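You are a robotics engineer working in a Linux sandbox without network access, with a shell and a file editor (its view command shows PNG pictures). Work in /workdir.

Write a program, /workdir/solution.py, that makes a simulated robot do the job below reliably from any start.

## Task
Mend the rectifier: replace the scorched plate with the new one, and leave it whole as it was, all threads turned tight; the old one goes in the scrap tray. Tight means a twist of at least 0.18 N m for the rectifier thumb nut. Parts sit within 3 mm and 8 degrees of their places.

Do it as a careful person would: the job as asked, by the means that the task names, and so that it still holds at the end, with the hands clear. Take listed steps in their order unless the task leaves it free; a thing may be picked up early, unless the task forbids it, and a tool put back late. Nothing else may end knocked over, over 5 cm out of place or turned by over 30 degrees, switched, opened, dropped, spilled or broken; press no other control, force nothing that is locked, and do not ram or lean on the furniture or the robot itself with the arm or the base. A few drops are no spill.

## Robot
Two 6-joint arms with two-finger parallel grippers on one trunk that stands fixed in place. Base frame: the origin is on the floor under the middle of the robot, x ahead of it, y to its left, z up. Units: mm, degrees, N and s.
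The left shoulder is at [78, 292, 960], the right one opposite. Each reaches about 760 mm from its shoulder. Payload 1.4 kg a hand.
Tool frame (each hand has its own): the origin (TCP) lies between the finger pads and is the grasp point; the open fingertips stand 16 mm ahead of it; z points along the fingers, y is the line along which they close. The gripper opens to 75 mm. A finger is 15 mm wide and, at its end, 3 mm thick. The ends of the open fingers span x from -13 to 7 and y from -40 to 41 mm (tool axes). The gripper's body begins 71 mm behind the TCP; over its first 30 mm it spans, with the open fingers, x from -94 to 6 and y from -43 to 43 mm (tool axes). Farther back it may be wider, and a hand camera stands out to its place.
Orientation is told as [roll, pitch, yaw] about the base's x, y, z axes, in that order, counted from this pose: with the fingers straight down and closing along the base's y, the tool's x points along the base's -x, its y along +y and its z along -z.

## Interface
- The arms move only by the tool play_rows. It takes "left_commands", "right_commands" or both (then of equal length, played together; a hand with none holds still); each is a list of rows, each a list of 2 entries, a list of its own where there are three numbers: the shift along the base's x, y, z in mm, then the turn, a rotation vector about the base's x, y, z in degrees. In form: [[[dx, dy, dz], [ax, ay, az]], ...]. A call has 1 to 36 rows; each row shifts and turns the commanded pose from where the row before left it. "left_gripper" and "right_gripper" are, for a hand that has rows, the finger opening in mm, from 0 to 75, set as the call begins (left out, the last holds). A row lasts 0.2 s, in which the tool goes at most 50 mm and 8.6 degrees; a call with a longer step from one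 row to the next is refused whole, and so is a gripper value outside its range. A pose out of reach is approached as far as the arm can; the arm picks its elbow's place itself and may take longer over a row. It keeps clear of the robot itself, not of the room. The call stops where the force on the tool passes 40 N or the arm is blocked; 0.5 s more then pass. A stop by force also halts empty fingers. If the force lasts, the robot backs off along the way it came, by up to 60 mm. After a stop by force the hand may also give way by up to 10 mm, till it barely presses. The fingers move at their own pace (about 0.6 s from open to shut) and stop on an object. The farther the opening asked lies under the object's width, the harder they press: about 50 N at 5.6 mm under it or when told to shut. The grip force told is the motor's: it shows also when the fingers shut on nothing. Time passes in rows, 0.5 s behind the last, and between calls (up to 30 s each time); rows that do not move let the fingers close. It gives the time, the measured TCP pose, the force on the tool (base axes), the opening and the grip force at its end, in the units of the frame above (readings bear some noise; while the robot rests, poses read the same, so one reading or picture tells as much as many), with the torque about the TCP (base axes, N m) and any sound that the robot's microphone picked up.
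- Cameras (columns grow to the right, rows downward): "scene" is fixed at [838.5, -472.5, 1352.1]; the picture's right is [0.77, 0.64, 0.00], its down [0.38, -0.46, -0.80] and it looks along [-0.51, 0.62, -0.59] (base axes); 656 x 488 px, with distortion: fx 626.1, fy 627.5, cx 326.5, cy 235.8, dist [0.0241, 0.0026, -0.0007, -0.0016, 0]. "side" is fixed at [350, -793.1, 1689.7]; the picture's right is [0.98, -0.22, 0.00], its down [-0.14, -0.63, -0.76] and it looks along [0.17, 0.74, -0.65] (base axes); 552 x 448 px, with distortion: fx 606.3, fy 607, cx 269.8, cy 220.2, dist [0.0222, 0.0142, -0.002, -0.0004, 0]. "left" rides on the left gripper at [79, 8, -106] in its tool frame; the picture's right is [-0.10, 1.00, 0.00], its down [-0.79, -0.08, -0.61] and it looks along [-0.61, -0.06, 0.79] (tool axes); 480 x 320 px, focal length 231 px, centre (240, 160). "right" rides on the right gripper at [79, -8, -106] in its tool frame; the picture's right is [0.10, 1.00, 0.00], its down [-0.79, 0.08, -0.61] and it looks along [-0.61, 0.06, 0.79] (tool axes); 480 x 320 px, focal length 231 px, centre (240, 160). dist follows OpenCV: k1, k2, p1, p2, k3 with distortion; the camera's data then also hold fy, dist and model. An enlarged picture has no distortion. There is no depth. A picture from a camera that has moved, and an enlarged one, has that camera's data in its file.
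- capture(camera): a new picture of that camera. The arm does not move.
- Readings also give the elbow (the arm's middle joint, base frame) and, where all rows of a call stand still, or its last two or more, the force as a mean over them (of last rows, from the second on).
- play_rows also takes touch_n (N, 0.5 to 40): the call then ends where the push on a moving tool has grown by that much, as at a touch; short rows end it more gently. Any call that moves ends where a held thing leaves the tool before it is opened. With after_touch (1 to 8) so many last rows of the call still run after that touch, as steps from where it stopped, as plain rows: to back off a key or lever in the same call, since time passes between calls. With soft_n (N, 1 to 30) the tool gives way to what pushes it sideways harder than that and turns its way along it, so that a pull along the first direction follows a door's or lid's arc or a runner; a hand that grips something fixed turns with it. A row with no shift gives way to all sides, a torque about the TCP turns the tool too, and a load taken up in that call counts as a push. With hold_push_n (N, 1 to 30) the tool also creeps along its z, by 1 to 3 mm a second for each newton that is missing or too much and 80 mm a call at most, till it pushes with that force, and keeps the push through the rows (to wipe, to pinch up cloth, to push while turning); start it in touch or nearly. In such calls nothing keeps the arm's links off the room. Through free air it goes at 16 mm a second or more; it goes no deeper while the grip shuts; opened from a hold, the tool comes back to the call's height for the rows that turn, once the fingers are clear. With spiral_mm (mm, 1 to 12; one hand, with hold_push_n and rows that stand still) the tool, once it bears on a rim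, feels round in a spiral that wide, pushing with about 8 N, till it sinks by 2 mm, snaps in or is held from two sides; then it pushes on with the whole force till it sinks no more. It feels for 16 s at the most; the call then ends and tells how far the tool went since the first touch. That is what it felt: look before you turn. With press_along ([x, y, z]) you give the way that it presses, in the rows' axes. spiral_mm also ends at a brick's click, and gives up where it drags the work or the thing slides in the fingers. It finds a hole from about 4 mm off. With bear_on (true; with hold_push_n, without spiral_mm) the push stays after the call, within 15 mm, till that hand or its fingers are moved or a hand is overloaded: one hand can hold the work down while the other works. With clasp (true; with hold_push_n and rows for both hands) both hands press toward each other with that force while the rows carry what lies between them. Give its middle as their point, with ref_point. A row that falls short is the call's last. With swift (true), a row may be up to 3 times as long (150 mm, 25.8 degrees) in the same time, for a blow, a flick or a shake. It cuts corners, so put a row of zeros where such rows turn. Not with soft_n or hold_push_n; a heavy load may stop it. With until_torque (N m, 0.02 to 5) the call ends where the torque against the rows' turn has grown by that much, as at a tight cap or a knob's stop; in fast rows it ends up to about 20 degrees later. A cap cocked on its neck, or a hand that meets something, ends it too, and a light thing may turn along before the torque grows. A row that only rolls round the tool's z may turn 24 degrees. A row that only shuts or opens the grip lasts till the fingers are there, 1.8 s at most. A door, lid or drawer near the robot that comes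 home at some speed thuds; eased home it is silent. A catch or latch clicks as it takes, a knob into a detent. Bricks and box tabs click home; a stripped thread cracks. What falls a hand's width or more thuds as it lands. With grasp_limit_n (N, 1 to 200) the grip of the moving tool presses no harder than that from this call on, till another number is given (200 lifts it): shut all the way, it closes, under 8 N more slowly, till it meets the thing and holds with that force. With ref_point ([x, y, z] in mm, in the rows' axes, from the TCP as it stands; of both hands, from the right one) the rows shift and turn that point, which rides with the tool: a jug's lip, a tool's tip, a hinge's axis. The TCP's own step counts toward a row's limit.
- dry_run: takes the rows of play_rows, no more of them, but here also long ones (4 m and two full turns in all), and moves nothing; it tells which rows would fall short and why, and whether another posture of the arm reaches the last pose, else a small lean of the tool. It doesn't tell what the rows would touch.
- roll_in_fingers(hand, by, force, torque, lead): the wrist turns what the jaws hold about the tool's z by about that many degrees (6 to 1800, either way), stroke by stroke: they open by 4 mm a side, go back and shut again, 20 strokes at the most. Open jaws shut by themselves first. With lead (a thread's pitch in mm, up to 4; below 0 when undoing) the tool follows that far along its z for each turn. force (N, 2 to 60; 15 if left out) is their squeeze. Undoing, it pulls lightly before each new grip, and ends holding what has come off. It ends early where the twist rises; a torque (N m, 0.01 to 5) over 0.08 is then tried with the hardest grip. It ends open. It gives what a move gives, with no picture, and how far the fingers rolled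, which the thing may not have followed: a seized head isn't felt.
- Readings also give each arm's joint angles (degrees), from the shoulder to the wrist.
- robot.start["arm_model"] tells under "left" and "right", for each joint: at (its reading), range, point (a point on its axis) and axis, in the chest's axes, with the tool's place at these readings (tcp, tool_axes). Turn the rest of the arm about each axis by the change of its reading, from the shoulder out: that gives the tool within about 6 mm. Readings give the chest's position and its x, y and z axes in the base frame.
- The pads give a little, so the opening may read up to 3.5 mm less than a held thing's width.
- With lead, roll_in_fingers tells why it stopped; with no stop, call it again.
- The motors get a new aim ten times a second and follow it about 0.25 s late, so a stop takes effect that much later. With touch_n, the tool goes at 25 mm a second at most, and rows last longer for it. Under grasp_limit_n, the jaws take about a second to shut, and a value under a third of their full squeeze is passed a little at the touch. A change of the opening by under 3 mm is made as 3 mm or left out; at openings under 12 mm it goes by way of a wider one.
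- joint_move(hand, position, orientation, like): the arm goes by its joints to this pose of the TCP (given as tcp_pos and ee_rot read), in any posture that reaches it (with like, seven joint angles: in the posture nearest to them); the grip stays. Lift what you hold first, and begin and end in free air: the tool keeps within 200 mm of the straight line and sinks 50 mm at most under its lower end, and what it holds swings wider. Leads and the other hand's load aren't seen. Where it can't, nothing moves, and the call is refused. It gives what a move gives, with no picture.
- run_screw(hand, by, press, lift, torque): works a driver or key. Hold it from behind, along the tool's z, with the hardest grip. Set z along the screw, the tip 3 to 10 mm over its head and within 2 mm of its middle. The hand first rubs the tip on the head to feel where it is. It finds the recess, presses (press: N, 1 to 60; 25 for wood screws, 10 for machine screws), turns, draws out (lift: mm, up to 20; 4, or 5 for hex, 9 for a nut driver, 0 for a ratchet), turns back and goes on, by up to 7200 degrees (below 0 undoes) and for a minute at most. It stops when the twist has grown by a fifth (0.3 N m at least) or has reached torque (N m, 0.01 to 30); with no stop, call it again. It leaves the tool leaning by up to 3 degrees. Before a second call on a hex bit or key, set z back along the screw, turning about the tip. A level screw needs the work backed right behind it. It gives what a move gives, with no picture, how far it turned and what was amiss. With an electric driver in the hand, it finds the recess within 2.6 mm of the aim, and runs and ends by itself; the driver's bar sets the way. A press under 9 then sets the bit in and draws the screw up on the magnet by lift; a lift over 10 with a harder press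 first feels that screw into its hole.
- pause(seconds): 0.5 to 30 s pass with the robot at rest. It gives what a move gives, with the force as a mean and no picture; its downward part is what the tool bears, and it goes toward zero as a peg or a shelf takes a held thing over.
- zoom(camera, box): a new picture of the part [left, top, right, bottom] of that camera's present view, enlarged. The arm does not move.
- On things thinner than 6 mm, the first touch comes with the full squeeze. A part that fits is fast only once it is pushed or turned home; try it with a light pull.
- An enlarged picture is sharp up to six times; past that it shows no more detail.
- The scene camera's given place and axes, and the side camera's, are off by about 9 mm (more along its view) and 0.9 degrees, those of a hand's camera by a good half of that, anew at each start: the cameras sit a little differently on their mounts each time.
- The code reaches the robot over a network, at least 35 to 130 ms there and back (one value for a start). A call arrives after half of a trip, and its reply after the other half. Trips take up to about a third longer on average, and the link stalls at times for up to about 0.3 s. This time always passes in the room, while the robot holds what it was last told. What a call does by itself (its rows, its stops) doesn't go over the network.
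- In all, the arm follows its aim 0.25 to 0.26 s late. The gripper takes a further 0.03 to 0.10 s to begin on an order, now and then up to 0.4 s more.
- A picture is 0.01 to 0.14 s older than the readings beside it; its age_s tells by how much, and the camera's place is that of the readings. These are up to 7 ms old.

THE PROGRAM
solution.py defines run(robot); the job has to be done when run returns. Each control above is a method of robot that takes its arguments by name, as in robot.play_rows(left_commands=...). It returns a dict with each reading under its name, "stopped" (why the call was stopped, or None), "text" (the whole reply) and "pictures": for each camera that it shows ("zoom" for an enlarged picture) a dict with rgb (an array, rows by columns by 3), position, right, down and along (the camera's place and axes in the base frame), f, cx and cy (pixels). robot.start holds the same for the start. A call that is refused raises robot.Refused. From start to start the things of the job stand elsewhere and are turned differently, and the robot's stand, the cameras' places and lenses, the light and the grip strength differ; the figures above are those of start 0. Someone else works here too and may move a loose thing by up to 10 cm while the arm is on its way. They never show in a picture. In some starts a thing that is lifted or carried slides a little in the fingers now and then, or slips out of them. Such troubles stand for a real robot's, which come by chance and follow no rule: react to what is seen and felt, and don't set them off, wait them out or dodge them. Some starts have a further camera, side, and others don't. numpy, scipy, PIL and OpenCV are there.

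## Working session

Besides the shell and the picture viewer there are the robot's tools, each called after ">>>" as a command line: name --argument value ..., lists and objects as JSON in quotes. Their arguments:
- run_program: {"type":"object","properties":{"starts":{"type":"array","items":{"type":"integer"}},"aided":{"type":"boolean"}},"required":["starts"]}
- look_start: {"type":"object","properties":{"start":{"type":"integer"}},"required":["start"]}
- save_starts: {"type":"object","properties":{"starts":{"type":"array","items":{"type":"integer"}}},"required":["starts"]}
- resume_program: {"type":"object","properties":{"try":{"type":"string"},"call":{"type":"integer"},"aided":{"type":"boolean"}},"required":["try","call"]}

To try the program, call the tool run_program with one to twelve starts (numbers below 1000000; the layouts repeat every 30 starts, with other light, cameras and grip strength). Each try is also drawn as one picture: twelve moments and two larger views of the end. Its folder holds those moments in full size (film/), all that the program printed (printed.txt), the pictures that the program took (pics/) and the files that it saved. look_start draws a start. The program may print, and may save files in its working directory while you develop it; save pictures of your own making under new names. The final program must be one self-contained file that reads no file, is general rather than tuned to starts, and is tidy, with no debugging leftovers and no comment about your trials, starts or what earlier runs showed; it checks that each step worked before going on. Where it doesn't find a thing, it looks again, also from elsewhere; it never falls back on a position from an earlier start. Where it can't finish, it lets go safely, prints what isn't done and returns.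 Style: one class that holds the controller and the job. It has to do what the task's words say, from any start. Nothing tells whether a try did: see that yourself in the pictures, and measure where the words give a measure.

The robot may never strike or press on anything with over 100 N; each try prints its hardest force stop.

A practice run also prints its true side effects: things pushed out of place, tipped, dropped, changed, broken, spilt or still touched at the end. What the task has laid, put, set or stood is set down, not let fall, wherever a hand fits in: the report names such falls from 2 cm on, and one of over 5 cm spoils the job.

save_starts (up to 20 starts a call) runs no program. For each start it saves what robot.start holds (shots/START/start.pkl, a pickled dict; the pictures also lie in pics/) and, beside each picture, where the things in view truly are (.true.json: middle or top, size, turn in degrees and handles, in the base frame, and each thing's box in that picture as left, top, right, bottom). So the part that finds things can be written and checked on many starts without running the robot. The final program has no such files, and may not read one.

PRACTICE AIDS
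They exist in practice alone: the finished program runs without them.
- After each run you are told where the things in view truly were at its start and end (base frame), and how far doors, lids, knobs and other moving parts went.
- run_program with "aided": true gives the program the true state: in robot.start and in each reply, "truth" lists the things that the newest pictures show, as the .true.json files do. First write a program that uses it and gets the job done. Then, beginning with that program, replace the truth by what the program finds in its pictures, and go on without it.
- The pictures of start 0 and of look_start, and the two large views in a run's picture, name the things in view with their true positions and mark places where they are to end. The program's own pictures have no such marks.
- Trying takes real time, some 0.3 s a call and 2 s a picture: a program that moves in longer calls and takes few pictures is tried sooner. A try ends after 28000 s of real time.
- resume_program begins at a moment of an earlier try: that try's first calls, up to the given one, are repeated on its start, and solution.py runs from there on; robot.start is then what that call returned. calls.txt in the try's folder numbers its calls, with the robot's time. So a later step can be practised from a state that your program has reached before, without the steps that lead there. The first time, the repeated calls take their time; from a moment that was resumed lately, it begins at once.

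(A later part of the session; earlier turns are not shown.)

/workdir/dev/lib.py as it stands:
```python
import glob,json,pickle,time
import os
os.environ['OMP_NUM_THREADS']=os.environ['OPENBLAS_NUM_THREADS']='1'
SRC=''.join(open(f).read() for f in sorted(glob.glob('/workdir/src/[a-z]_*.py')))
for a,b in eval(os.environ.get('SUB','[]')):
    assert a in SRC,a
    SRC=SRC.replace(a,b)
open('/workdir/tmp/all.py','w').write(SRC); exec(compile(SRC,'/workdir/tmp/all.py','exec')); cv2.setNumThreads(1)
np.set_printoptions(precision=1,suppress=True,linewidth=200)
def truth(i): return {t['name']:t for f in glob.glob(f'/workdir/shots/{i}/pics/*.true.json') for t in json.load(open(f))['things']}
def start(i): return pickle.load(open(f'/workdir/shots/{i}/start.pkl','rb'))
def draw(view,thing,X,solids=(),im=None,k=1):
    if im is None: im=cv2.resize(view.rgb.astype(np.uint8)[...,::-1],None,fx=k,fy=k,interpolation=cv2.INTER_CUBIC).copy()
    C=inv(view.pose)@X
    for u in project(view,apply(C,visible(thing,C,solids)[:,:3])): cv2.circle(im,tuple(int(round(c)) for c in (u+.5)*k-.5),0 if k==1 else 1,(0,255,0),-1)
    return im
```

```bash
cd /workdir && cat src/d_see.py
```

```text
    # ---- seeing

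    def picture(self, X, half):
        """An enlarged picture that shows about half mm all round the origin of X."""
        p = apply(inv(self.eye()), X[:3, 3])
        h = int(np.clip(half * self.focal / max(p[2], 1), 26, 160)) // 2 * 2
        size = np.array([1.5 * h, h])
        middle = np.clip([240, 160] + self.focal * p[:2] / max(p[2], 1), size, [480, 320] - size).round()
        reply = self.robot.zoom(camera='left', box=[int(u) for u in np.r_[middle - size, middle + size]])
        return make_view(reply['pictures']['zoom'], self.eye())

    def learn(self, residual, noise):
        """Kalman update from a function of the state that should be zero."""
        x = self.x
        for _ in range(2):
            r = residual(x)
            J = np.array([(residual(x + 1e-4 * e) - r) / 1e-4 for e in np.eye(len(x))]).T
            gain = self.cov @ J.T @ np.linalg.inv(J @ self.cov @ J.T + noise)
            x = self.x - gain @ (r + J @ (self.x - x))
        self.x = x
        self.cov = self.cov - gain @ J @ self.cov
        if not self.calibrated:
            self.limit_elbow()

    def calibrate_fingers(self):
        """Find both fingertips in the picture, at two openings, and learn where the camera sits."""
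        middles = []
        for gap in (60, 30):
            self.fingers(gap)
            view = self.picture(self.tip(), gap / 3 + 16)
            half = self.gap / 2 + 1.63
            tips = apply(inv(view.pose) @ self.tip(), [[0, -half, 0], [0, half, 0]])
            rays = [np.r_[(finger_apex(view, project(view, p), view.f / p[2]) - view.centre) / view.f, 1] for p in tips]
            depths = np.linalg.lstsq(np.c_[-rays[0], rays[1]], tips[1] - tips[0], rcond=None)[0]
            middles.append((depths[0] * rays[0] + depths[1] * rays[1]) / 2)
        if np.linalg.norm(middles[0] - middles[1]) > 2.5:
            return False
        seen = 0.75 * middles[0] + 0.25 * middles[1]
        self.learn(lambda x: apply(self.mount @ nudge(x[MOUNT]), seen) - APEX, 0.05 ** 2 * np.eye(3))
        return True

    def on_stud(self, part):
        return any(other is part for other in self.stack)

    def top_plate(self):
        return [part for part in self.stack if part.shape == 'plate'][-1]

    def locate_top_plate(self, view, guess, half):
        """The uppermost plate's pose and information matrix, or None. It is scorched if its frame is not blue."""
        plate, lifts = self.top_plate(), np.linspace(-0.4, 0.4, 5) * half
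        known, rim = plate.tint, np.vstack([line(n * 22.5 + [0, 0, 5], n, 20)[:, :3] for n in SIDES])
        for tint in (BLUE, None) if known and not plate.moved and half < 20 else (known,):
            plate.tint = tint
            quality, X, H = locate(view, plate, guess, half, (20, 20, 0.1), lifts, solids=covering(self.stack, plate))
            if quality > (0.58 if tint else 0.66) and (tint or colour_share(view, X, rim, BLUE, 0.4) < 0.2):
                return X, H
        plate.tint = known
        return None

    def sight_stack(self, half=4.0):
        """Measure the stud by the uppermost plate on it, and return the picture."""
        plate = self.top_plate()
        self.fix = np.eye(4)
        for reach in (half, 16):
            view = self.picture(self.stud(plate.foot + 18), 39 + reach)
            found = self.locate_top_plate(view, self.stud(plate.foot), reach)
            if found:
                break
        else:
            raise RuntimeError('the stack is not where it was')
        X, H = found
        seen, yaw = inv(view.pose) @ X, heading(X)

        def residual(x):
            return twist(inv(seen) @ inv(self.camera(self.q, x)) @ level(x[STUD] + [0, 0, plate.foot], yaw))

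        local = np.diag([0.9, 0.9, 0.9, 0.005, 0.005, 1.0]) ** 2
        noise = np.linalg.inv(H) + local
        self.cov[STUD, STUD] += np.diag([1, 1, 0]) * (self.calibrated * max(1, apart(X, self.stud()) / 3)) ** 2
        self.learn(residual, noise)
        error = local @ np.linalg.solve(noise, residual(self.x))
        self.fix = shift(*apply(turn(yaw), error[:3]))
        view.pose = self.eye()
        if not plate.moved:
            self.yaw += wrap(heading(view.pose @ seen) - self.yaw, 90)
        return view

    def stack_guesses(self):
        plate = self.top_plate()
        middle = self.stud(plate.foot, 0)
        for camera in ('scene', 'side'):
            if camera in self.robot.start['pictures']:
                picture = self.robot.capture(camera=camera)['pictures'][camera]
                view, avoid = make_view(picture, told_pose(picture)), []
                for _ in range(2):
                    X = search(view, plate, middle, 260, spins(90), covering(self.stack, plate), avoid)[1]
                    avoid.append((X[:3, 3], 50))
                    yield X
        for x, y in product((0, -110), (0, -110, 110)):
            yield shift(x, y) @ middle

    def spot_top_plate(self, guess):
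        """Look round a guess from well above, and once more if the top plate shows only far off the middle."""
        foot = self.top_plate().foot
        for _ in range(2):
            guess = level(np.r_[guess[:2, 3], BENCH + foot], self.bearing(guess))
            vantage = self.first_in_reach(guess @ shift(-back, 0, 200 - foot) for back in (70, 100, 130, 160))
            if vantage is None:
                return None
            self.travel(vantage)
            found = self.locate_top_plate(self.picture(guess, 90), guess, 80)
            if not found or abs(found[0] - guess)[2, 3] > 50:
                return None
            if apart(found[0], guess) < 45:
                break
            guess = found[0]
        return found[0]

    def find_stack(self):
        """Try likely places till the top plate shows at its height; the red lug tells the stack's front."""
        for guess in self.stack_guesses():
            X, before = self.spot_top_plate(guess), (self.x.copy(), self.cov.copy(), self.yaw)
            if X is None:
                continue
            self.x[STUD] = X[:3, 3] - [0, 0, self.top_plate().foot]
            self.cov[STUD, STUD] += 50 ** 2 * np.eye(3)
            self.yaw += wrap(heading(X) - self.yaw, 90)
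            with suppress(RuntimeError):
                view = self.sight_stack(12)
                if abs(self.x[STUD][2] - BENCH) < 28:
                    break
            self.x, self.cov, self.yaw = before
            self.fix = np.eye(4)
        else:
            raise RuntimeError('the rectifier was not found')
        if self.on_stud(self.lug):
            self.yaw += max((0, 90, 180, -90), key=lambda angle: self.lug_match(view, self.yaw + angle))
        if self.load is None:
            self.choose_lean()

    def lug_match(self, view, yaw):
        X, solids = self.stud(self.lug.foot, yaw), covering(self.stack, self.lug)
        shown = len(visible(self.lug, inv(view.pose) @ X, solids))
        return search(view, self.lug, X, 1, solids=solids)[0] * shown + 20 * red_sleeve(view, X)

    def over_stack(self, offset, z, yaw=None, **options):
        """Bring a point of the hand above the stud and measure the stack, which may have been moved."""
        self.travel(self.stud(z, yaw) @ offset, **options)
        try:
            return self.sight_stack()
        except RuntimeError:
            self.find_stack()
            self.travel(self.stud(z, yaw) @ offset)
            return self.sight_stack(12)

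    def see_on_stud(self, view, part):
        """The level pose of a part anywhere between its seat and the stud's tip, or None. A free lug droops."""
        solids, matches = covering(self.stack, part), []
        turns = spins(part.period, part.droop * all(other.foot <= part.foot for other in self.stack))
        for z in np.arange(part.foot, STUD_TIP, 3.0):
            quality, X, _ = locate(view, part, self.stud(z), 1, (0.7, 3, 0.03), turns=turns, solids=solids)
            if quality > 0.55 and apart(X, self.stud()) < 3 and self.above_bench(X) > part.foot - 3:
                matches.append((quality, z, X))
        if not matches:
            return None
        X = max(matches)[2]
        return self.stud(self.above_bench(X), self.yaw + wrap(heading(X) - self.yaw, part.period or 1e-9))

    def see_top_part(self, view):
        """The pose of the uppermost part, from this picture or else from a new one."""
        X = self.see_on_stud(view, self.stack[-1])
        X = self.see_on_stud(self.sight_stack(), self.stack[-1]) if X is None else X
        if X is None:
            raise RuntimeError(f'the {self.stack[-1].name} does not show on the stud')
        return X

    def see_load(self):
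        """Measure how the load sits between the fingers."""
        load, guess = self.load, self.tip() @ self.held
        for half in (7, 10):
            view = self.picture(guess @ load.middle @ shift(z=5), load.span + 7 + half)
            quality, X, _ = locate(view, load, guess, half, (8, 2.5, 0.04, 0.02), (-3, 0, 3), spins(0))
            slide = twist(inv(self.tip()) @ X @ load.grip)
            if quality > 0.55 and np.linalg.norm(slide[:3]) < 7 and np.linalg.norm(slide[3:]) < 0.12:
                self.held = inv(self.tip()) @ X
                return
        raise RuntimeError(f'the {load.name} has shifted in the fingers')

    def lookalikes(self, thing):
        """Circles round the known things that this one could be mistaken for, and round the back of the bench."""
        known = [(other.place[:3, 3], other.radius) for other in self.things if other.place is not None
                 and other is not thing and other is not self.tray and thing.tint in (None, other.tint)]
        if self.rest is not None and not thing.tint:
            known.append((self.rest[:3, 3], 30))
        return known + [(self.x[STUD], 25), (apply(self.stud(), (0, 1095, 0)), 1000)]

    def floor(self, thing, X):
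        """The height of what a thing at X lies on: the block, the plate rest, the tray or else the bench."""
        floors = [(self.stud(), BLOCK, BLOCK_TOP), (self.rest, 30, REST_TOP), (self.tray.place, 52, TRAY_FLOOR)]
        if thing is self.new and not thing.moved and self.above_bench(X) > REST_TOP / 2:
            return REST_TOP
        return max((height for Y, half, height in floors if Y is not None and thing is not self.tray
                    and np.all(abs(inv(Y) @ X)[:2, 3] < half)), default=0.0)

    def see_on_bench(self, thing, guess, half, lifts, least, avoid=()):
        """Look for a thing within half mm of a guess; if it is there, its place is renewed."""
        view = self.picture(guess @ shift(z=5), min(half + thing.span + 6, 120))
        quality, X, _ = locate(view, thing, guess, half, (20, 4, 0.02), lifts, avoid=[*self.lookalikes(thing), *avoid])
        ray, floor = view.pose[:3, 3] - X[:3, 3], self.floor(thing, X)
        error = self.above_bench(X) - floor
        if quality < least - 0.12 * (thing is self.tray) or abs(error) > 4 + np.linalg.norm(ray) / 25:
            return False
        if thing is self.lug and red_sleeve(view, X) < 0.5:
            return False
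        yaw = self.yaw if thing.last is None else heading(thing.last)
        yaw += wrap(heading(X) - yaw, thing.period or 1e-9)
        thing.place = thing.last = level(X[:3, 3] - 0.6 * error * ray / ray[2], yaw)
        if thing is self.new and floor == REST_TOP:
            self.rest = self.on_bench(thing.place, yaw)
        return True

    def see_near(self, thing, half=20, least=0.5):
        """Look for a thing at its place, and then again farther round it."""
        guess, lifts = thing.place, (-6, 0, 6)
        return self.see_on_bench(thing, guess, half, lifts, least) or self.see_on_bench(thing, guess, 60, lifts, 0.6)

    def look_closely(self, thing, least):
        """Go as near to a thing's place as the surroundings allow and look for it."""
        X = level(thing.place[:3, 3], self.bearing(thing.place))
        vantages = [X @ shift(-back, 0, 45) for back in (25, 60, 100, 140)] + [X @ shift(10, 0, 70) @ pitch(20)]
        vantage = self.first_in_reach(shift(z=max(0, self.lack(F))) @ F for F in vantages)
        if vantage is None:
            return False
        self.travel(vantage)
        return self.see_near(thing, 30, least)

    def vantages(self):
        """Poses that show the whole bench between them; its near side takes a steeper view."""
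        yaw = self.bearing(self.stud())
        poses = [self.stud(HOVER + 5, yaw) @ shift(x, y) for x, y in
                 ((-140, 0), (0, 0), (-130, -130), (0, -130), (-60, 70))]
        for angle in (25, 0, -25):
            ray = level(np.r_[self.pivots[0, :2], self.x[STUD][2] + HOVER], yaw + angle)
            poses.append(self.first_in_reach(ray @ shift(d) @ pitch(20) for d in range(200, 340, 20)))
        return [F for F in poses if F is not None and self.reachable(F)]

    def find(self, thing):
        """Search the bench from several sides, beginning where the thing was last seen."""
        last, mistaken = self.stud() if thing.last is None else thing.last, []
        vantages = sorted(self.vantages(), key=lambda F: apart(F @ shift(110), last))
        for least, vantage in product((0.6, 0.5), vantages):
            self.travel(vantage)
            below = self.on_bench(vantage, heading(vantage))
            guesses = [below @ shift(x, y) for x, y in product((30, 190), (0, -160, 160))]
            for guess in sorted(guesses, key=lambda X: apart(X, last)):
                if self.see_on_bench(thing, guess, 100, (-8, 0, 8, 16, 24), least, mistaken):
                    if self.look_closely(thing, least):
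                        return
                    mistaken.append((thing.place[:3, 3], 15))
                    thing.place = None
                    self.travel(vantage)
        thing.place = None
        raise RuntimeError(f'the {thing.name} was not found')

    def map_bench(self):
        """List the bare spots in front of the rectifier with the room round each, the handiest first."""
        vantages = list(filter(self.reachable, [self.stud(HOVER) @ shift(x, -100) for x in range(-240, 1, 30)]))
        if not vantages:
            raise RuntimeError('the bench is out of reach')
        bare = False
        for vantage in vantages[::3]:
            self.travel(vantage, left_gripper=75)
            grid, shown = bare_bench(self.picture(vantage @ shift(120, 0, -HOVER), 300), self.stud())
            bare = bare | shown
        rooms = 2 * cv2.distanceTransform(np.uint8(bare), cv2.DIST_L2, 5)
        spots = [(self.stud() @ shift(x, y), room) for (x, y), room in
                 zip(grid[::4, ::4].reshape(-1, 2), rooms[::4, ::4].ravel()) if y < -40 and room > 20]
        self.spots = sorted(spots, key=lambda spot:
                            apart(spot[0], self.stud()) + max(450, self.distance(spot[0])) + 2 * max(0, 40 - spot[1]))
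```

```bash
cd /workdir && cat src/e_job.py
```

```text
    # ---- handling parts

    def holding(self):
        return self.load is not None and -3.7 < self.gap - self.load.width < 1

    def load_height(self):
        if not self.holding():
            raise RuntimeError('the part is not in the fingers')
        return self.above_bench(self.tip() @ self.held)

    def grasp(self, part, X, grip):
        self.fingers(part.shut)
        error = (inv(X @ grip) @ self.tip())[:3, 3]
        self.load, self.held = part, shift(-error[0], 0, -error[2]) @ inv(grip)
        if not self.holding() or abs(error[[0, 2]]).max() > 4.5:
            self.release()
            raise RuntimeError(f'the fingers missed the {part.name}')

    def release(self, gap=None):
        self.fingers(gap or self.load.opening)
        self.load = None

    def lift_off(self):
        """Draw the load straight up off the stud."""
        yaw = heading(self.tip() @ self.held)
        self.glide(self.stud(STUD_TIP + 11, yaw) @ inv(self.held), pace=6)
        self.load_height()

    def take_off(self, part):
        self.part = part
        if part is self.nut:
            self.unscrew()
        else:
            view = self.over_stack(turn(part.approach) @ part.grip, HOVER - 5, left_gripper=part.opening)
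            X = self.see_top_part(view)
            z = self.above_bench(X) if self.hangs(part, X) else part.foot - 0.5
            lie = turn(heading(X) + part.approach) @ part.middle @ roll(part.droop) @ inv(part.middle)
            self.glide(self.stud(z + 14, 0) @ lie @ part.grip, pace=15)
            self.sight_stack()
            X = self.stud(z, 0) @ lie
            self.reach(X @ part.grip, (1.6, 2.0, 1.3))
            self.grasp(part, X, part.grip)
        self.stack.pop()
        part.moved = True
        self.lift_off()

    def way_to_grip(self, part):
        """The part's pose, and a grip and an opening with which the hand gets at it; its usual grip if possible."""
        angles = sorted(range(-180, 180, min(part.period, 180) or 15), key=abs)
        ways = product((0, 12, -10, -18, -25, 25, 36), ((part.opening, 6), (part.width + 11, 2)), angles)
        for tilt, (gap, margin), angle in sorted(ways, key=lambda way: bool(way[0] or way[2] and part.period)):
            spin = part.middle @ turn(angle) @ inv(part.middle)
            X, grip = (part.place, spin @ part.grip) if part.period else (part.place @ spin, part.grip)
            F = X @ grip @ pitch(tilt)
            if sum(alike(F, failed) for failed in self.tried) > 2 or self.lack(F, margin, -1, [gap], part) > 0:
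                continue
            if self.reachable(F) and self.reachable(shift(z=22) @ F):
                self.tried.append(F)
                return X, grip @ pitch(tilt), gap
        self.tried, part.place = [], None
        raise RuntimeError(f'the hand cannot get at the {part.name}')

    def pick_up(self, part):
        """Take a part from the bench; one that can only be had in an awkward grip is first moved to a free spot."""
        for _ in range(8):
            self.part = part
            if part.place is None:
                self.find(part)
            X, grip, gap = self.way_to_grip(part)
            self.travel(shift(z=22) @ X @ grip, left_gripper=gap)
            if not self.see_near(part):
                part.place = None
                continue
            X = part.place if part.period else level(part.place[:3, 3], heading(X))
            if not self.near(shift(z=22) @ X @ grip, (6, 6, 8)):
                continue
            self.reach(shift(z=5) @ X @ grip, (1.6, 2.0, 2.0))
            self.glide(X @ grip, pace=3)
            self.grasp(part, X, grip)
            part.moved, part.place, self.tried = True, None, []
            if np.allclose(grip, part.grip):
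                return
            self.park(part)
        raise RuntimeError(f'the {part.name} does not stay in one place')

    def parking_pose(self, choices):
        """The hand's pose for laying the load on the first free spot, turned like the stack as far as it can be."""
        part, lie = self.load, heading(self.held)
        for (margin, elbow), (spot, room) in choices:
            if room < part.opening / 2 + margin / 3:
                continue
            yaw = self.bearing(spot) + np.clip(wrap(self.yaw - lie - self.bearing(spot)), -95, 95) + lie
            poses = (self.on_bench(spot, yaw - aside) @ inv(self.held @ part.middle) for aside in (0, 12, 24, 36))
            F = next((F for F in poses if self.clear_of_robot(shift(-20) @ F)), None)
            if F is not None and self.lack(F, margin, -1, [part.opening]) <= 0 and self.reachable(F, elbow):
                return shift(z=max(1.0, 2 - self.above_bench(F))) @ F
        raise RuntimeError('there is no room on the bench')

    def plan_parking(self):
        """Give the upper half of the stack a spot each: the handiest ones, or else filling the bench from a corner."""
        orders = [self.spots] + [sorted(self.spots, key=lambda spot: apart(spot[0], self.stud() @ shift(x, y)))
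                                 for y, x in product((-40, -200), (-300, 300))]
        for margins, spots in product(MARGINS, orders):
            try:
                while len(self.stack) > len(self.whole) // 2:
                    part = self.stack.pop()
                    self.load, self.held = part, inv(part.grip)
                    part.place = self.parking_pose(product([margins], spots)) @ self.held
                    part.berth = [(part.place @ part.middle, np.inf)]
                return
            except RuntimeError:
                continue
            finally:
                self.stack, self.load = list(self.whole), None
                for part in self.stack:
                    part.place = None

    def park(self, part):
        F = self.parking_pose([*product(MARGINS[-1:], part.berth), *product(MARGINS, self.spots)])
        self.travel(F)
        if self.load_height() > 7:
            self.spots, part.berth = [spot for spot in self.spots if apart(spot[0], F) > 60], []
            raise RuntimeError('something lies in the way')
        X = self.tip() @ self.held
        part.place = part.last = self.on_bench(X, heading(X))
        self.release()
        self.glide(shift(z=22) @ self.tip(), pace=12)
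        if not self.see_near(part, 12):
            part.place = None
            raise RuntimeError(f'the {part.name} does not lie where it was put')
        self.part = None

    def lower(self, z, yaw, offset=(0, 0), pace=3.0):
        """Lower the load along the stud; tells whether it got there."""
        self.glide(self.stud(z, yaw) @ shift(*offset) @ inv(self.held), pace)
        return self.load_height() < z + 4

    def put_on(self, part):
        for offset in ((0, 0), (0, 0), (1.5, 0), (-1.5, 0), (0, 1.5), (0, -1.5), (3, 0), (-3, 0)):
            self.over_stack(turn(part.approach) @ inv(self.held), STUD_TIP + 13)
            self.see_load()
            yaw = self.yaw + part.approach
            self.settle(self.stud(STUD_TIP + 5, yaw) @ shift(*offset) @ inv(self.held), (1.1, 1.1, 3.5))
            if self.lower(STUD_TIP - 8, yaw, offset):
                break
            self.lift_off()
        else:
            raise RuntimeError(f'the {part.name} does not go onto the stud')
        seat = part.foot + THREAD * (part is self.nut)
        for z in np.linspace(STUD_TIP - 8, seat, 2 + int((STUD_TIP - 8 - seat) / 14))[1:]:
            if not any(self.lower(z, yaw, offset, 4) for offset in ((0, 0), (2, 0), (0, 2), (-2, 0), (0, -2), (0, 0))):
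                raise RuntimeError(f'the {part.name} sticks on the stud')
        self.stack.append(part)
        self.release()
        self.glide(shift(z=16) @ self.tip(), pace=12)
        self.check_seat(part, self.see_top_part(self.sight_stack()))

    def hangs(self, part, X):
        """Whether a part that is seen at X is caught on the stud above its seat."""
        return self.above_bench(X) > part.foot + THREAD * (part is self.nut) + 4 + part.droop / 3

    def check_seat(self, part, X):
        self.part = None
        if self.hangs(part, X) or abs(heading(X @ turn(-self.yaw))) > 4 + part.droop:
            self.askew = part
            raise RuntimeError(f'the {part.name} does not sit right')

    def pose_in_tray(self):
        """Where the fingertips can let the plate go: as low, level and central as reach and the rectifier allow."""
        tray, corners = self.tray.place, list(product((-25, 25), (-25, 25), [4]))
        slopes = ((0, 2), (8, 6), (14, 10), (20, 13), (26, 15), (30, 26), (36, 36))
        for (tilt, height), angle in product(slopes, (0, 10, -10, 20, -20, 30, -30, 45, -45, 60)):
            places = [level(apply(tray, (x, y, TRAY_FLOOR + height)), self.bearing(tray) + angle) @ pitch(-tilt)
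                      for x, y in product(range(-18, 19, 6), repeat=2)]
            poses = [X @ inv(self.held) for X in places if abs(apply(inv(tray) @ X, corners)[:, :2]).max() < 46]
            poses = [F for F in poses if self.lack(F, 6, 0, [58]) <= 0]
            for cost in (lambda F: apart(F @ self.held, tray), self.distance):
                if poses and self.reachable(shift(z=10) @ min(poses, key=cost), 36):
                    return min(poses, key=cost)
        raise RuntimeError('the scrap tray is out of reach')

    def scrap(self, plate):
        for _ in range(5):
            before = self.tray.place
            vantage = shift(z=55) @ self.pose_in_tray() @ shift(-25)
            vantage = shift(z=max(0, self.lack(vantage))) @ vantage
            self.travel(vantage)
            if not self.see_near(self.tray, 40):
                self.find(self.tray)
            elif apart(self.tray.place, before) < 20:
                break
        else:
            raise RuntimeError('the scrap tray does not stay in one place')
        self.see_load()
        self.travel(self.pose_in_tray())
        self.load_height()
        X = self.tip() @ self.held
        plate.place = plate.last = self.on_bench(X, heading(X)) @ shift(z=TRAY_FLOOR)
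        self.release(58)
        self.travel(vantage)
        if not (self.see_near(plate, 30) and self.in_tray(plate)):
            plate.place = None
            raise RuntimeError('the scorched plate does not show in the tray')
        self.part = None

    def in_tray(self, plate):
        return plate.place is not None and abs(inv(self.tray.place) @ plate.place)[:2, 3].max() < 35

    def bring(self, part, deliver):
        """Take a part from wherever it is and deliver it."""
        if self.on_stud(part):
            self.take_off(part)
        else:
            self.pick_up(part)
        deliver(part)
        self.troubles = 0

    def let_go(self):
        """Empty the hand: a part that is off the stud is first laid on the bench."""
        if self.holding() and not self.on_stud(self.load):
            if apart(self.tip(), self.stud()) < 25:
                self.lift_off()
            self.park(self.load)
        elif self.load:
            self.load.last = self.tip()
            self.release()

    def recover(self):
        """After a trouble, empty the hand and find out where the part in work has got to."""
        self.let_go()
        part = self.part
        if part is None or part.place is not None:
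            return
        self.stack = [other for other in self.stack if other is not part]
        self.travel(self.stud(HOVER) @ turn(part.approach) @ part.grip, left_gripper=part.opening)
        X = self.see_on_stud(self.picture(self.stud(part.foot + 20), 50), part)
        if X is None:
            self.over_stack(part.grip, HOVER)
            X = self.see_on_stud(self.picture(self.stud(part.foot + 20), 50), part)
        if X is None:
            self.find(part)
        else:
            self.stack.append(part)
            self.check_seat(part, X)

    # ---- the thumb nut

    def nut_arc(self):
        """The least and the greatest yaw at which the hand can grip the nut, with the elbow well bent if possible."""
        yaws = self.bearing(self.stud()) + np.arange(-65, 66, 5)
        for elbow, least in ((44, 90), (37, 70), (30, 40), (25, 20)):
            arc = [yaw for yaw in yaws if self.reachable(self.stud(130, yaw) @ self.nut.grip, elbow)]
            if arc and arc[-1] - arc[0] > least:
                return arc[0], arc[-1]
        raise RuntimeError('the thumb nut is out of reach')

    def nut_height(self):
        return self.above_bench(self.see_top_part(self.sight_stack()))

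    def swing(self, z, end):
        """Open the fingers and swing them round the nut to this yaw."""
        start, self.load = heading(self.tip()), None
        yaws = start + wrap(end - start) * eased(2 + int(abs(wrap(end - start)) / 18))
        self.follow([self.stud(z, yaw) @ self.nut.grip for yaw in yaws], wait=3, left_gripper=44, swift=True)

    def stroke(self, start, end, z, press, **options):
        """Shut on the nut and turn it, bearing down by press mm so that the block keeps its place."""
        self.reach(self.stud(z, start) @ self.nut.grip, NUT_ROOM)
        yaws = start + (end - start) * eased(2 + int(abs(end - start) / 15))
        frames = [self.stud(z - press, yaw) @ self.nut.grip for yaw in (start, *yaws)]
        self.load, self.held = self.nut, inv(self.nut.grip)
        frames.append(self.stud(z, end) @ self.nut.grip)
        self.follow(frames, wait=3, left_gripper=self.nut.shut, swift=True, **options)
        self.load_height()

    def comes_off(self, z, yaw):
        """Pull lightly at the nut, and farther if it gives; tells whether it follows."""
        before = self.load_height()
        for pull, rise in ((9, 1.7), (14, 4)):
            self.glide(self.stud(max(z, before) + pull, yaw) @ self.nut.grip, pace=4)
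            if self.load_height() < before + rise:
                self.glide(self.stud(z, yaw) @ self.nut.grip, pace=6)
                return False
        return True

    def unscrew(self):
        """Undo the nut and keep hold of it. One that lies at the thread's mouth would jam, so it is turned in first."""
        self.tight, mouth = False, self.nut.foot + THREAD
        z = self.above_bench(self.see_top_part(self.over_stack(self.nut.grip, HOVER - 8, left_gripper=44)))
        low, high = self.nut_arc()
        self.swing(HOVER - 12, high if z > mouth - 1.5 else low)
        if z > mouth - 1.5:
            self.stroke(high, low, z, 2.5, until_torque=0.45)
            self.swing(z, low)
        for k in range(90):
            if k % 3 == 0:
                z = self.nut_height()
            self.stroke(low, high, z, PRESS if k == 0 and z < self.nut.foot + 3 else 0)
            z = min(z + (high - low) / 360, mouth + 1)
            if z > mouth - 2 and self.comes_off(z, high):
                return
            self.swing(z, low)
        raise RuntimeError('the thumb nut does not come off')

    def twist_on_nut(self):
        lever = (self.tip() @ inv(self.tips) - self.stud())[:3, 3] / 1000
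        return self.reply['left_wrist_torque'][2] + np.cross(lever, self.reply['left_contact_force'])[2]

    def tighten(self, z, yaw, end, twists):
        """Turn on step by step, gently and bearing down once the nut resists; tells whether it is well past tight."""
        self.reach(self.stud(z, yaw) @ self.nut.grip, NUT_ROOM)
        self.fingers(self.nut.shut)
        self.load, self.held, tight = self.nut, inv(self.nut.grip), False
        while yaw > end + 3 and not tight:
            step, press = (6, PRESS) if twists[-1] > 0.095 or max(twists[-3:]) > 0.125 else (16, 5)
            frames = [self.stud(z - press, angle) @ self.nut.grip for angle in (yaw, max(yaw - step, end))]
            self.follow(frames[:1] + leg(*frames))
            yaw -= step
            twists.append(self.twist_on_nut())
            tight = twists[-1] > TWIST or np.sum(np.maximum(np.array(twists[-12:]) - 0.15, 0)) > 0.6
        self.load_height()
        self.glide(self.stud(z, heading(self.tip())) @ self.nut.grip, pace=6)
        return tight

    def screw_on(self):
        self.part, twists = self.nut, [0.0]
        self.over_stack(turn(self.nut.approach) @ self.nut.grip, HOVER - 12, left_gripper=44)
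        low, high = self.nut_arc()
        self.swing(HOVER - 16, high)
        for k in range(60):
            if k % 2 == 0:
                z = self.nut_height()
            if z > self.nut.foot + 2.8:
                self.stroke(high, low, z, 2.5, until_torque=0.45)
            elif self.tighten(z, high, low, twists):
                self.release(44)
                self.part, self.tight = None, True
                return
            z = max(z - (high - low) / 360, self.nut.foot)
            self.swing(z, high)
        self.askew = self.nut
        raise RuntimeError('the thumb nut does not get tight')

    # ---- the job

    def look_round(self, views):
        for angle, back, z in views:
            yaw = self.bearing(self.stud()) + angle
            if self.reachable(self.stud(z, yaw) @ shift(-back)):
                self.over_stack(shift(-back), z, yaw, left_gripper=60)

    def calibrate(self):
        """Find the rectifier, and learn where the camera and the fingertips truly are."""
        self.find_stack()
        self.look_round(((40, 25, 175), (-45, 25, 175), (-20, 20, 170)))
        self.map_bench()
        tried = []
        for spot, room in self.spots:
            F = spot @ shift(-25, 0, 25)
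            if room > 50 and all(apart(spot, X) > 25 for X in tried) and self.lack(F) < 0 and self.reachable(F, 40):
                self.travel(F)
                if self.calibrate_fingers():
                    break
                tried.append(spot)
        else:
            raise RuntimeError('the fingertips do not show in the picture')
        self.choose_lean()
        self.look_round(((-20, 10, 155), (45, 5, 150), (-45, 5, 150)))
        self.calibrated = True

    def survey_bench(self):
        self.find(self.tray)
        self.find(self.new)
        self.map_bench()
        self.plan_parking()

    def take_apart(self):
        while self.old is None:
            part = self.part or self.stack[-1]
            if part.shape == 'plate' and not part.tint:
                self.old, self.new.foot, self.whole[len(self.stack) - 1] = part, part.foot, self.new
                part.name = 'scorched plate'
            elif part is self.stack[0]:
                raise RuntimeError('no plate looks scorched')
            else:
                self.bring(part, self.park)

    def scrap_old_plate(self):
        if not self.in_tray(self.old):
            self.bring(self.old, self.scrap)

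    def put_together(self):
        while self.on_stud(self.askew):
            self.bring(self.stack[-1], self.park)
        if self.askew:
            self.askew = None
            self.inspect(5)
        for part in self.whole[len(self.stack):]:
            if part is self.nut:
                self.inspect(5)
            self.bring(part, self.put_on)
        if not self.tight:
            self.screw_on()
        if self.above_bench(self.see_top_part(self.inspect(7.5))) > self.nut.foot + 3:
            self.askew = self.nut
            raise RuntimeError('the thumb nut is not down')

    def inspect(self, limit):
        """Check that plates and lug face the way of the plates that stayed on; returns a picture of the top."""
        top = self.over_stack(shift(-40) @ self.lug.grip, HOVER)
        view = self.picture(self.stud(80), 58)
        for part in [part for part in self.stack[:-1] if part.period]:
            solids = covering(self.stack, part)
            quality, X, _ = locate(view, part, self.stud(part.foot), 1, (1, 1.5, 0.02), solids=solids)
            error = wrap(heading(X) - self.yaw, part.period) if quality > 0.55 else 0
            if not part.moved:
                self.yaw += error
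            elif abs(error) > limit:
                self.askew = part
                raise RuntimeError(f'the {part.name} has turned on the stud')
        return top

    def withdraw(self):
        self.travel(self.stud(HOVER + 30, self.bearing(self.stud())) @ shift(-130), left_gripper=60)

    def mend(self):
        """Work through the steps; after a trouble, recover and take up the same step again."""
        troubles = (RuntimeError, ValueError, cv2.error, self.robot.Refused)
        steps = [self.clear_right_arm, self.calibrate, self.survey_bench, self.take_apart, self.scrap_old_plate,
                 self.put_together, self.withdraw]
        for _ in range(14):
            try:
                self.recover()
                while steps:
                    steps[0]()
                    steps.pop(0)
                print('The rectifier is mended.')
                return
            except troubles as trouble:
                print(f'Trouble: {trouble}')
                self.troubles += 1
                if self.troubles > 5:
                    break
        for step in (self.let_go, self.withdraw):
            with suppress(*troubles):
                step()
        print('Not done:', ', '.join(step.__name__.replace('_', ' ') for step in steps))


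def run(robot):
    Mender(robot).mend()
```

```bash
cd /workdir && cp tmp/final_v8.py solution.py && cat dev/vm.py && cat tmp/v2.py && cat runs/040_start244/printed.txt | head -80 && python dev/vm.py 040_start244:8,10,12,13
```

```text
import sys,pickle,glob; sys.path.insert(0,'/workdir/dev')
from lib import *
def load(run,n):
    d=pickle.load(open(f'/workdir/runs/{run}/v/{n:04d}.pkl','rb')); d['view']=SimpleNamespace(rgb=cv2.imdecode(d['jpg'],1).astype(np.float32),f=d['f'],centre=d['centre'],pose=d['pose']); return SimpleNamespace(**d)
def montage(ims,out,cols=3,w=520):
    ims=[cv2.resize(np.uint8(i),(w,w*i.shape[0]//i.shape[1]),interpolation=cv2.INTER_AREA) for i in ims]; h=max(i.shape[0] for i in ims)
    M=np.zeros((h*((len(ims)+cols-1)//cols),w*cols,3),np.uint8)
    for k,i in enumerate(ims): M[k//cols*h:k//cols*h+i.shape[0],k%cols*w:k%cols*w+w]=i
    cv2.imwrite(out,M[...,::-1])
if __name__=='__main__':
    ims=[]
    for a in sys.argv[1:]:
        run,ns=a.split(':')
        for n in ns.split(','):
            d=load(run,int(n)); im=np.uint8(d.view.rgb).copy(); cv2.putText(im,f'{run[-7:]} {n}',(5,25),0,0.9,(255,0,0),2); ims.append(im); print(run,n,im.shape,d.q.round(1))
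    montage(ims,'/workdir/tmp/m.png',3 if len(ims)>4 else 2,520 if len(ims)>4 else 720)
import sys; sys.path.insert(0,'/workdir/dev')
from lib import *
from vm import load
import re
m=Mender(SimpleNamespace(start=start(15),Refused=KeyError))
n=[int(l.split()[0]) for l in open('/workdir/runs/038_start195/printed.txt') if 'stack [' in l and 'None' in l][0]
for k,top in ((n,5),(415,7)):
    d=load('038_start195',k); m.stack=make_stack()[:top if top==5 else 11]; p=m.top_plate()
    r=m.locate_top_plate(d.view,d.stud@shift(z=p.foot),4); print(k,p.foot,p.tint,r and (inv(d.stud)@r[0])[:3,3])
   0    0.0 recover 
   0    0.0   let_go 
   0    0.0 clear_right_arm 
   1    4.2 calibrate 
   1    4.2   find_stack 
   5    8.2     stack [512.2 110.3 743.1] d [-1.8  9.1 -3.9] fix [-0. -0.  0.] yaw -40.5 (-1, 0, 1) q=0.94
   8   14.8   stack [518.5  99.7 737.3] d [  6.3 -10.6  -5.8] fix [0.2 0.1 0. ] yaw -42.5 (-1, 0, 1) q=0.92
  10   22.7   stack [512.2  97.3 740.5] d [-6.2 -2.3  3.2] fix [0.1 0.1 1.4] yaw -42.0 None q=0.83
  13   27.6   find_stack 
  37   86.0   XX find_stack  RuntimeError('the rectifier was not found') tip S[-217.2  -23.2  199.5]y27 gap 60.0 F [-0.3, 0.1, 0.6] T 0.03
  37   86.0 XX calibrate  RuntimeError('the rectifier was not found') tip S[-217.2  -23.2  199.5]y27 gap 60.0 F [-0.3, 0.1, 0.6] T 0.03
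Trouble: the rectifier was not found
  37   86.0 recover 
  37   86.0   let_go 
  37   86.0 calibrate 
  37   86.0   find_stack 
  46  105.7     stack [421.  147.5 769.7] d [-0.9  0.3  0.9] fix [ 0. -0. -0.] yaw -43.9 None q=0.82
  62  145.5   XX find_stack  RuntimeError('the rectifier was not found') tip S[-219.1  -23.2  199.5]y27 gap 60.0 F [-0.2, 1.0, -0.1] T -0.01
  62  145.5 XX calibrate  RuntimeError('the rectifier was not found') tip S[-219.1  -23.2  199.5]y27 gap 60.0 F [-0.2, 1.0, -0.1] T -0.01
Trouble: the rectifier was not found
  62  145.5 recover 
  62  145.5   let_go 
  62  145.5 calibrate 
  62  145.5   find_stack 
  73  169.7     stack [421.  147.5 770.2] d [-1.   0.3  1.1] fix [ 0. -0. -0.] yaw -43.9 None q=0.81
  87  202.1   XX find_stack  RuntimeError('the rectifier was not found') tip S[-217.9  -23.8  200.3]y27 gap 60.0 F [0.2, 0.3, -0.4] T 0.02
  87  202.1 XX calibrate  RuntimeError('the rectifier was not found') tip S[-217.9  -23.8  200.3]y27 gap 60.0 F [0.2, 0.3, -0.4] T 0.02
Trouble: the rectifier was not found
  87  202.1 recover 
  87  202.1   let_go 
  87  202.1 calibrate 
  87  202.1   find_stack 
 100  231.1     stack [473.6  16.5 777. ] d [ 4.9 -6.8 -5.1] fix [-0.  0.  0.] yaw -31.4 None q=0.70
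 116  266.7   XX find_stack  RuntimeError('the rectifier was not found') tip S[-218.2  -24.1  199.7]y27 gap 60.0 F [0.3, 0.7, 0.3] T 0.0
 116  266.7 XX calibrate  RuntimeError('the rectifier was not found') tip S[-218.2  -24.1  199.7]y27 gap 60.0 F [0.3, 0.7, 0.3] T 0.0
Trouble: the rectifier was not found
 116  266.7 recover 
 116  266.7   let_go 
 116  266.7 calibrate 
 116  266.7   find_stack 
 125  284.3     stack [418.7 148.7 770.9] d [-1.9  0.8  1.8] fix [ 0. -0. -0.] yaw -44.7 None q=0.83
 141  318.9   XX find_stack  RuntimeError('the rectifier was not found') tip S[-217.5  -23.5  201.1]y27 gap 60.0 F [-0.5, 0.5, -0.3] T 0.01
 141  318.9 XX calibrate  RuntimeError('the rectifier was not found') tip S[-217.5  -23.5  201.1]y27 gap 60.0 F [-0.5, 0.5, -0.3] T 0.01
Trouble: the rectifier was not found
 141  318.9 recover 
 141  318.9   let_go 
 141  318.9 calibrate 
 141  318.9   find_stack 
 152  340.8     stack [421.2 147.6 769.8] d [-1.1  0.3  1.2] fix [ 0. -0. -0.] yaw -43.8 None q=0.80
 166  371.3   XX find_stack  RuntimeError('the rectifier was not found') tip S[-219.5  -24.6  200.9]y27 gap 60.0 F [-1.1, 0.3, -1.4] T 0.02
 166  371.3 XX calibrate  RuntimeError('the rectifier was not found') tip S[-219.5  -24.6  200.9]y27 gap 60.0 F [-1.1, 0.3, -1.4] T 0.02
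Trouble: the rectifier was not found
 166  371.3 let_go 
 166  371.3 withdraw 
Not done: calibrate, survey bench, take apart, scrap old plate, put together, withdraw
 167  375.7 END
====================================================================================================================================================================================================================================================================================================================================================================================================================================================================================================================================================================================================================================================================================================================================================================================================================================================================================================================================================================================================================================================================================================================================================================================================================================================================================================================================================
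040_start244 8 (320, 480, 3) [24.3 36.6 65.1 60.5 99.3 41. ]
040_start244 10 (320, 480, 3) [ 18.7  41.3  59.5  63.9  71.9 -44.9]
040_start244 12 (320, 480, 3) [ 21.1  36.3  70.1  52.8  79.5 -18.5]
040_start244 13 (320, 480, 3) [ 21.1  36.3  70.1  52.8  79.5 -18.5]
```

```bash
cd /workdir && cat dev/h.py dev/lib.py tmp/t.py mk.sh; cat dev/ed.py
```

```text
# ===== dev harness =====
import pickle, functools, os, traceback, time
np.set_printoptions(precision=1, suppress=True, linewidth=220)
class Spy:
    def __init__(s,robot): s.r=robot; s.start=robot.start; s.n=0; s.truth=robot.start.get('truth'); s.Refused=robot.Refused; s.clock=0; s.depth=0
    def __getattr__(s,name):
        def call(**k):
            s.n+=1
            if s.clock>CAP: raise KeyError('cap')
            r=getattr(s.r,name)(**k)
            if r.get('truth'): s.truth=r['truth']
            if 'clock' in r: s.clock=r['clock']
            snd=[l for l in r['text'].split('\n') if 'sound' in l or 'hear' in l]
            if snd or r.get('stopped'): P('!!',name,r.get('stopped'),snd)
            return r
        return call
SPY=None
def P(*a): print(f'{SPY.n:4d} {SPY.clock:6.1f} '+'  '*SPY.depth+' '.join(str(x) for x in a),flush=True)
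def fmt(m,a):
    if isinstance(a,SimpleNamespace): return getattr(a,'name','view')
    if isinstance(a,list) and len(a)>4: return '[..]'
    if isinstance(a,np.ndarray) and a.shape==(4,4) and abs(a[:3,3]).max()<60: return f'G{a[:3,3]}y{heading(a):.0f}p{np.degrees(np.arcsin(a[0,2])):.0f}'
    if isinstance(a,np.ndarray) and a.shape==(4,4):
        X=inv(m.stud())@a; return f'S{X[:3,3]}y{heading(X):.0f}'
    if isinstance(a,(float,np.floating)): return f'{a:.1f}'
    if callable(a): return a.__name__
    if isinstance(a,(tuple,list)): return '('+','.join(fmt(m,b) for b in a[:4])+')'
    return str(a)
def state(m):
    r=m.reply
    return f"tip {fmt(m,m.tip())} gap {m.gap} F {r['left_contact_force']} T {r['left_wrist_torque'][2]}"
def trace(name,enter=True,post=False):
    f=getattr(Mender,name)
    @functools.wraps(f)
    def g(m,*a,**k):
        if name in STEPS: m.step=name
        if name in ('bring','screw_on','take_apart','inspect'): checkpoint(m)
        args=' '.join(fmt(m,x) for x in a)
        if enter: P(name,args); SPY.depth+=1
        try: out=f(m,*a,**k)
        except Exception as e:
            if enter: SPY.depth-=1
            P('XX',name,args,repr(e),state(m))
            if not isinstance(e,RuntimeError): traceback.print_exc(file=__import__('sys').stdout)
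            raise
        if enter: SPY.depth-=1
        if post or out is not None: P('<',name,'' if enter else args,'->',fmt(m,out),state(m) if post else '')
        return out
    setattr(Mender,name,g)
def checkpoint(m):
    d={k:v for k,v in m.__dict__.items() if k not in('robot','reply') and not callable(v)}; d['start']={k:v for k,v in SPY.start.items() if k!='pictures'}; d['start']['pictures']={k:{a:b for a,b in v.items() if a!='rgb'} for k,v in SPY.start['pictures'].items()}
    pickle.dump(d,open(f'ck{SPY.n}.pkl','wb'))
STEPS=['clear_right_arm','calibrate','survey_bench','take_apart','scrap_old_plate','put_together','withdraw']
for n_ in STEPS+['bring','find_stack','find','map_bench','take_off','pick_up','park','put_on','scrap','recover','unscrew','tighten','calibrate_fingers','let_go','screw_on','inspect','look_closely']:
    if hasattr(Mender,n_): trace(n_)
for n_ in ['grasp','lift_off','lower','stroke','comes_off','settle','release','restate_aim']: trace(n_,False,True)
for n_ in ['see_on_stud','nut_arc','way_to_grip','pose_in_tray']: trace(n_,False)
_sl=Mender.see_load
def see_load(m,*a,**k):
    try: return _sl(m,*a,**k)
    finally: t=twist(m.held@m.load.grip); P('load',t[:3],np.degrees(t[3:]),LAST[0])
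Mender.see_load=see_load
_ss=Mender.sight_stack
def sight_stack(m,*a,**k):
    x=m.x[STUD].copy(); v=_ss(m,*a,**k); P('stack',m.x[STUD],'d',m.x[STUD]-x,'fix',m.fix[:3,3],f'yaw {m.yaw:.1f}',m.top_plate().tint,LAST[0]); return v
Mender.sight_stack=sight_stack
_sb=Mender.see_on_bench
def see_on_bench(m,t,*a,**k):
    ok=_sb(m,t,*a,**k); P('bench',t.name,a[1],ok,fmt(m,a[0]),'->',fmt(m,LAST[1]),LAST[0]); return ok
Mender.see_on_bench=see_on_bench
LAST=['',None]
_loc=locate
def locate(view,thing,X,*a,**k):
    q,Y,H=_loc(view,thing,X,*a,**k); LAST[:]=[f'q={q:.2f}',Y]
    if __import__('sys')._getframe(1).f_code.co_name=='inspect': P('insp',thing.name,thing.foot,f'{wrap(heading(Y)-heading(X),thing.period):.1f}',LAST[0])
    return q,Y,H
_tw=Mender.twist_on_nut
def twist_on_nut(m):
    t=_tw(m); P(f'twist {t:.2f} aim {heading(inv(m.stud())@m.tool(m.aim,m.x)@m.tips):.1f} is {heading(inv(m.stud())@m.tip()):.1f}',state(m)); return t
Mender.twist_on_nut=twist_on_nut
_pl=Mender.play
def play(m,cs,**k):
    try: return _pl(m,cs,**k)
    finally:
        with open('plays.txt','a') as f: print(SPY.n,len(cs),m.q.round(1),np.array2string(m.q-m.aim,precision=2),apply(frame(inv(m.stud())[:3,:3]),(m.tool(m.q,m.x)@m.tips-m.tool(m.aim,m.x)@m.tips)[:3,3]),m.gap,m.reply['left_contact_force'],file=f)
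Mender.play=play
_pic=Mender.picture
def picture(m,X,half):
    v=_pic(m,X,half); os.makedirs('v',exist_ok=True)
    pickle.dump(dict(jpg=cv2.imencode('.png',v.rgb.astype(np.uint8))[1],f=v.f,centre=v.centre,pose=v.pose,X=X,half=half,tip=m.tip(),stud=m.stud(),held=m.held,load=m.load and m.load.name,gap=m.gap,q=m.q,truth=SPY.truth,stack=[p.name for p in m.stack]),open(f'v/{SPY.n:04d}.pkl','wb'))
    return v
Mender.picture=picture
def run(robot):
    global SPY
    SPY=Spy(robot)
    try:
        if RESUME:
            d=pickle.load(open('/workdir/runs/'+RESUME[0]+f'/ck{RESUME[1]}.pkl','rb')); SPY.n=RESUME[1]; SPY.start=d.pop('start')
            m=Mender(SPY); m.__dict__.update(d); m.take(robot.start)
            for n in STEPS[:STEPS.index(m.step)]: setattr(m,n,lambda:None)
        else: m=Mender(SPY)
        if 'hook' in globals(): hook(m)
        m.mend()
    except Exception: traceback.print_exc(file=__import__('sys').stdout)
    P('END'); print('='*1300 if PAD else '')
RESUME=None; PAD=False
CAP=1450
_wg=Mender.way_to_grip
def way_to_grip(m,p):
    F=p.place@p.grip; P('wtg',p.name,fmt(m,p.place),'rest',m.rest is not None and fmt(m,m.rest),'lack',round(m.lack(F,6,-1,[p.opening],p),1),m.reachable(F),len(m.tried),'lim',m.limits[2,0],'lean',round(np.degrees(np.arcsin(abs(m.tips[0,2])))))
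    return _wg(m,p)
Mender.way_to_grip=way_to_grip
import glob,json,pickle,time
import os
os.environ['OMP_NUM_THREADS']=os.environ['OPENBLAS_NUM_THREADS']='1'
SRC=''.join(open(f).read() for f in sorted(glob.glob('/workdir/src/[a-z]_*.py')))
for a,b in eval(os.environ.get('SUB','[]')):
    assert a in SRC,a
    SRC=SRC.replace(a,b)
open('/workdir/tmp/all.py','w').write(SRC); exec(compile(SRC,'/workdir/tmp/all.py','exec')); cv2.setNumThreads(1)
np.set_printoptions(precision=1,suppress=True,linewidth=200)
def truth(i): return {t['name']:t for f in glob.glob(f'/workdir/shots/{i}/pics/*.true.json') for t in json.load(open(f))['things']}
def start(i): return pickle.load(open(f'/workdir/shots/{i}/start.pkl','rb'))
def draw(view,thing,X,solids=(),im=None,k=1):
    if im is None: im=cv2.resize(view.rgb.astype(np.uint8)[...,::-1],None,fx=k,fy=k,interpolation=cv2.INTER_CUBIC).copy()
    C=inv(view.pose)@X
    for u in project(view,apply(C,visible(thing,C,solids)[:,:3])): cv2.circle(im,tuple(int(round(c)) for c in (u+.5)*k-.5),0 if k==1 else 1,(0,255,0),-1)
    return im
import sys; sys.path.insert(0,'/workdir/dev')
from lib import *
def fake(i,dx=0):
    m=Mender(SimpleNamespace(start=start(i),Refused=KeyError)); T=truth(i); c=T["scorched plate"]["centre"]; m.x[STUD]=[c[0],c[1],740]; m.yaw=-45.
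    m.tray.place=level([*T['scrap']['top'][:2],740],T['scrap']['yaw']); m.new.place=level([*T['new plate']['centre'][:2],756],-45); m.x[STUD][0]+=dx; m.tray.place[0,3]+=dx; m.new.place[0,3]+=dx; m.rest=shift(z=-16)@m.new.place; m.rows=0; m.minj4=99; m.nv=0
    def play(cs,**k):
        m.q=m.command=cs[-1]; m.rows+=len(cs); m.minj4=min(m.minj4,min(c[2] for c in cs))
        if 'left_gripper' in k: m.gap=k['left_gripper']
    m.play=play; m.picture=lambda X,h: None; m.sight_stack=lambda *a: None; m.see_on_stud=lambda *a: None
    m.see_on_bench=lambda *a,**k: True; m.see_load=lambda: 0; m.holding=lambda: m.load is not None
    return m
def bb(view,X):
    g=np.arange(-280,281,2.); grid=np.stack(np.meshgrid(g,g),-1); bare=grid[...,1]>-185; m.nv+=1
    for Y,h in ((m.rest,(40,36)),(m.tray.place,(65,60)),(m.stud(),(60,46))):
        P=apply(inv(Y)@X,np.dstack([grid,0*g[:,None]+0*g])); bare&=~((abs(P[...,0])<h[0])&(abs(P[...,1])<h[1]))
    return grid,bare
import lib; lib.bare_bench=bb
if __name__=='__main__':
  for i in eval(sys.argv[1]):
    m=fake(i,float(sys.argv[2]) if len(sys.argv)>2 else 0); t0=time.time(); out=f'{i:2d} '
    try:
        m.x[OFFSET][3]=float(sys.argv[3]) if len(sys.argv)>3 else 0; m.limit_elbow(); m.choose_lean(); out+='lim %d lean %.0f '%(m.limits[2,0],np.degrees(np.arcsin(abs(m.tips[0,2]))))
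        m.travel(m.stud(155)); m.map_bench(); m.plan_parking(); out+=f'v{m.nv} n{len(m.spots)} '
        X=next(s for s,r in m.spots if r>50 and m.lack(s@shift(-25,0,25))<0 and m.reachable(s@shift(-25,0,25),40)); out+=str((inv(m.stud())@X)[:2,3].round().astype(int))+' | '; parked=[]
        for _ in range(6):
            p=m.stack.pop(); m.load=p; m.held=inv(p.grip); m.travel(m.stud(150)@turn(p.approach)@p.grip); m.park(p); out+=str((inv(m.stud())@p.place@p.middle)[:2,3].round().astype(int)); parked.append(p)
        p=m.stack.pop(); m.load=p; m.held=inv(p.grip); m.travel(m.stud(150)@p.grip); m.minj4=99
        F=m.pose_in_tray(); out+=' tray tilt %.0f z %.0f'%(np.degrees(np.arccos(F[2,2])),F[2,3]-744); m.scrap(p); out+=' j4 %.0f |'%m.minj4
        for p in [m.new]+parked[::-1]:
            X,g,gap=m.way_to_grip(p); out+=' %d%s'%(round(heading(X)+45),'' if np.allclose(g,p.grip) and gap==p.opening else '!'); p.place=None
        a=m.nut_arc(); out+=' arc %.0f'%(a[1]-a[0]); m.withdraw()
    except RuntimeError as e: out+=' !! '+str(e)
    print(out,'%.0fs'%(time.time()-t0),flush=True)
#!/bin/bash
# mk.sh [extra python line]
cd /workdir; cat src/[a-z]_*.py dev/h.py > solution.py; [ -n "$1" ] && echo -e "$1" >> solution.py; python -m py_compile solution.py && echo built
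def sub(f,*pairs):
    f='/workdir/src/'+{'a':'a_geometry','b':'b_vision','c':'c_arm','d':'d_see','e':'e_job'}.get(f,f)+'.py'
    s=open(f).read()
    for a,b in pairs:
        assert s.count(a)==1,(f,a,s.count(a))
        s=s.replace(a,b)
    open(f,'w').write(s)
def method(f,name,text):
    import re
    f='/workdir/src/'+{'a':'a_geometry','b':'b_vision','c':'c_arm','d':'d_see','e':'e_job'}.get(f,f)+'.py'
    s=open(f).read()
    m=re.search(r'^( *)def '+name+r'\(.*\n(?:\1 +.*\n|\n(?=\1 +))*',s,re.M); assert m,name
    s=s[:m.start()]+text.lstrip('\n')+s[m.end()+(0 if text else 1):]
    open(f,'w').write(s)
```

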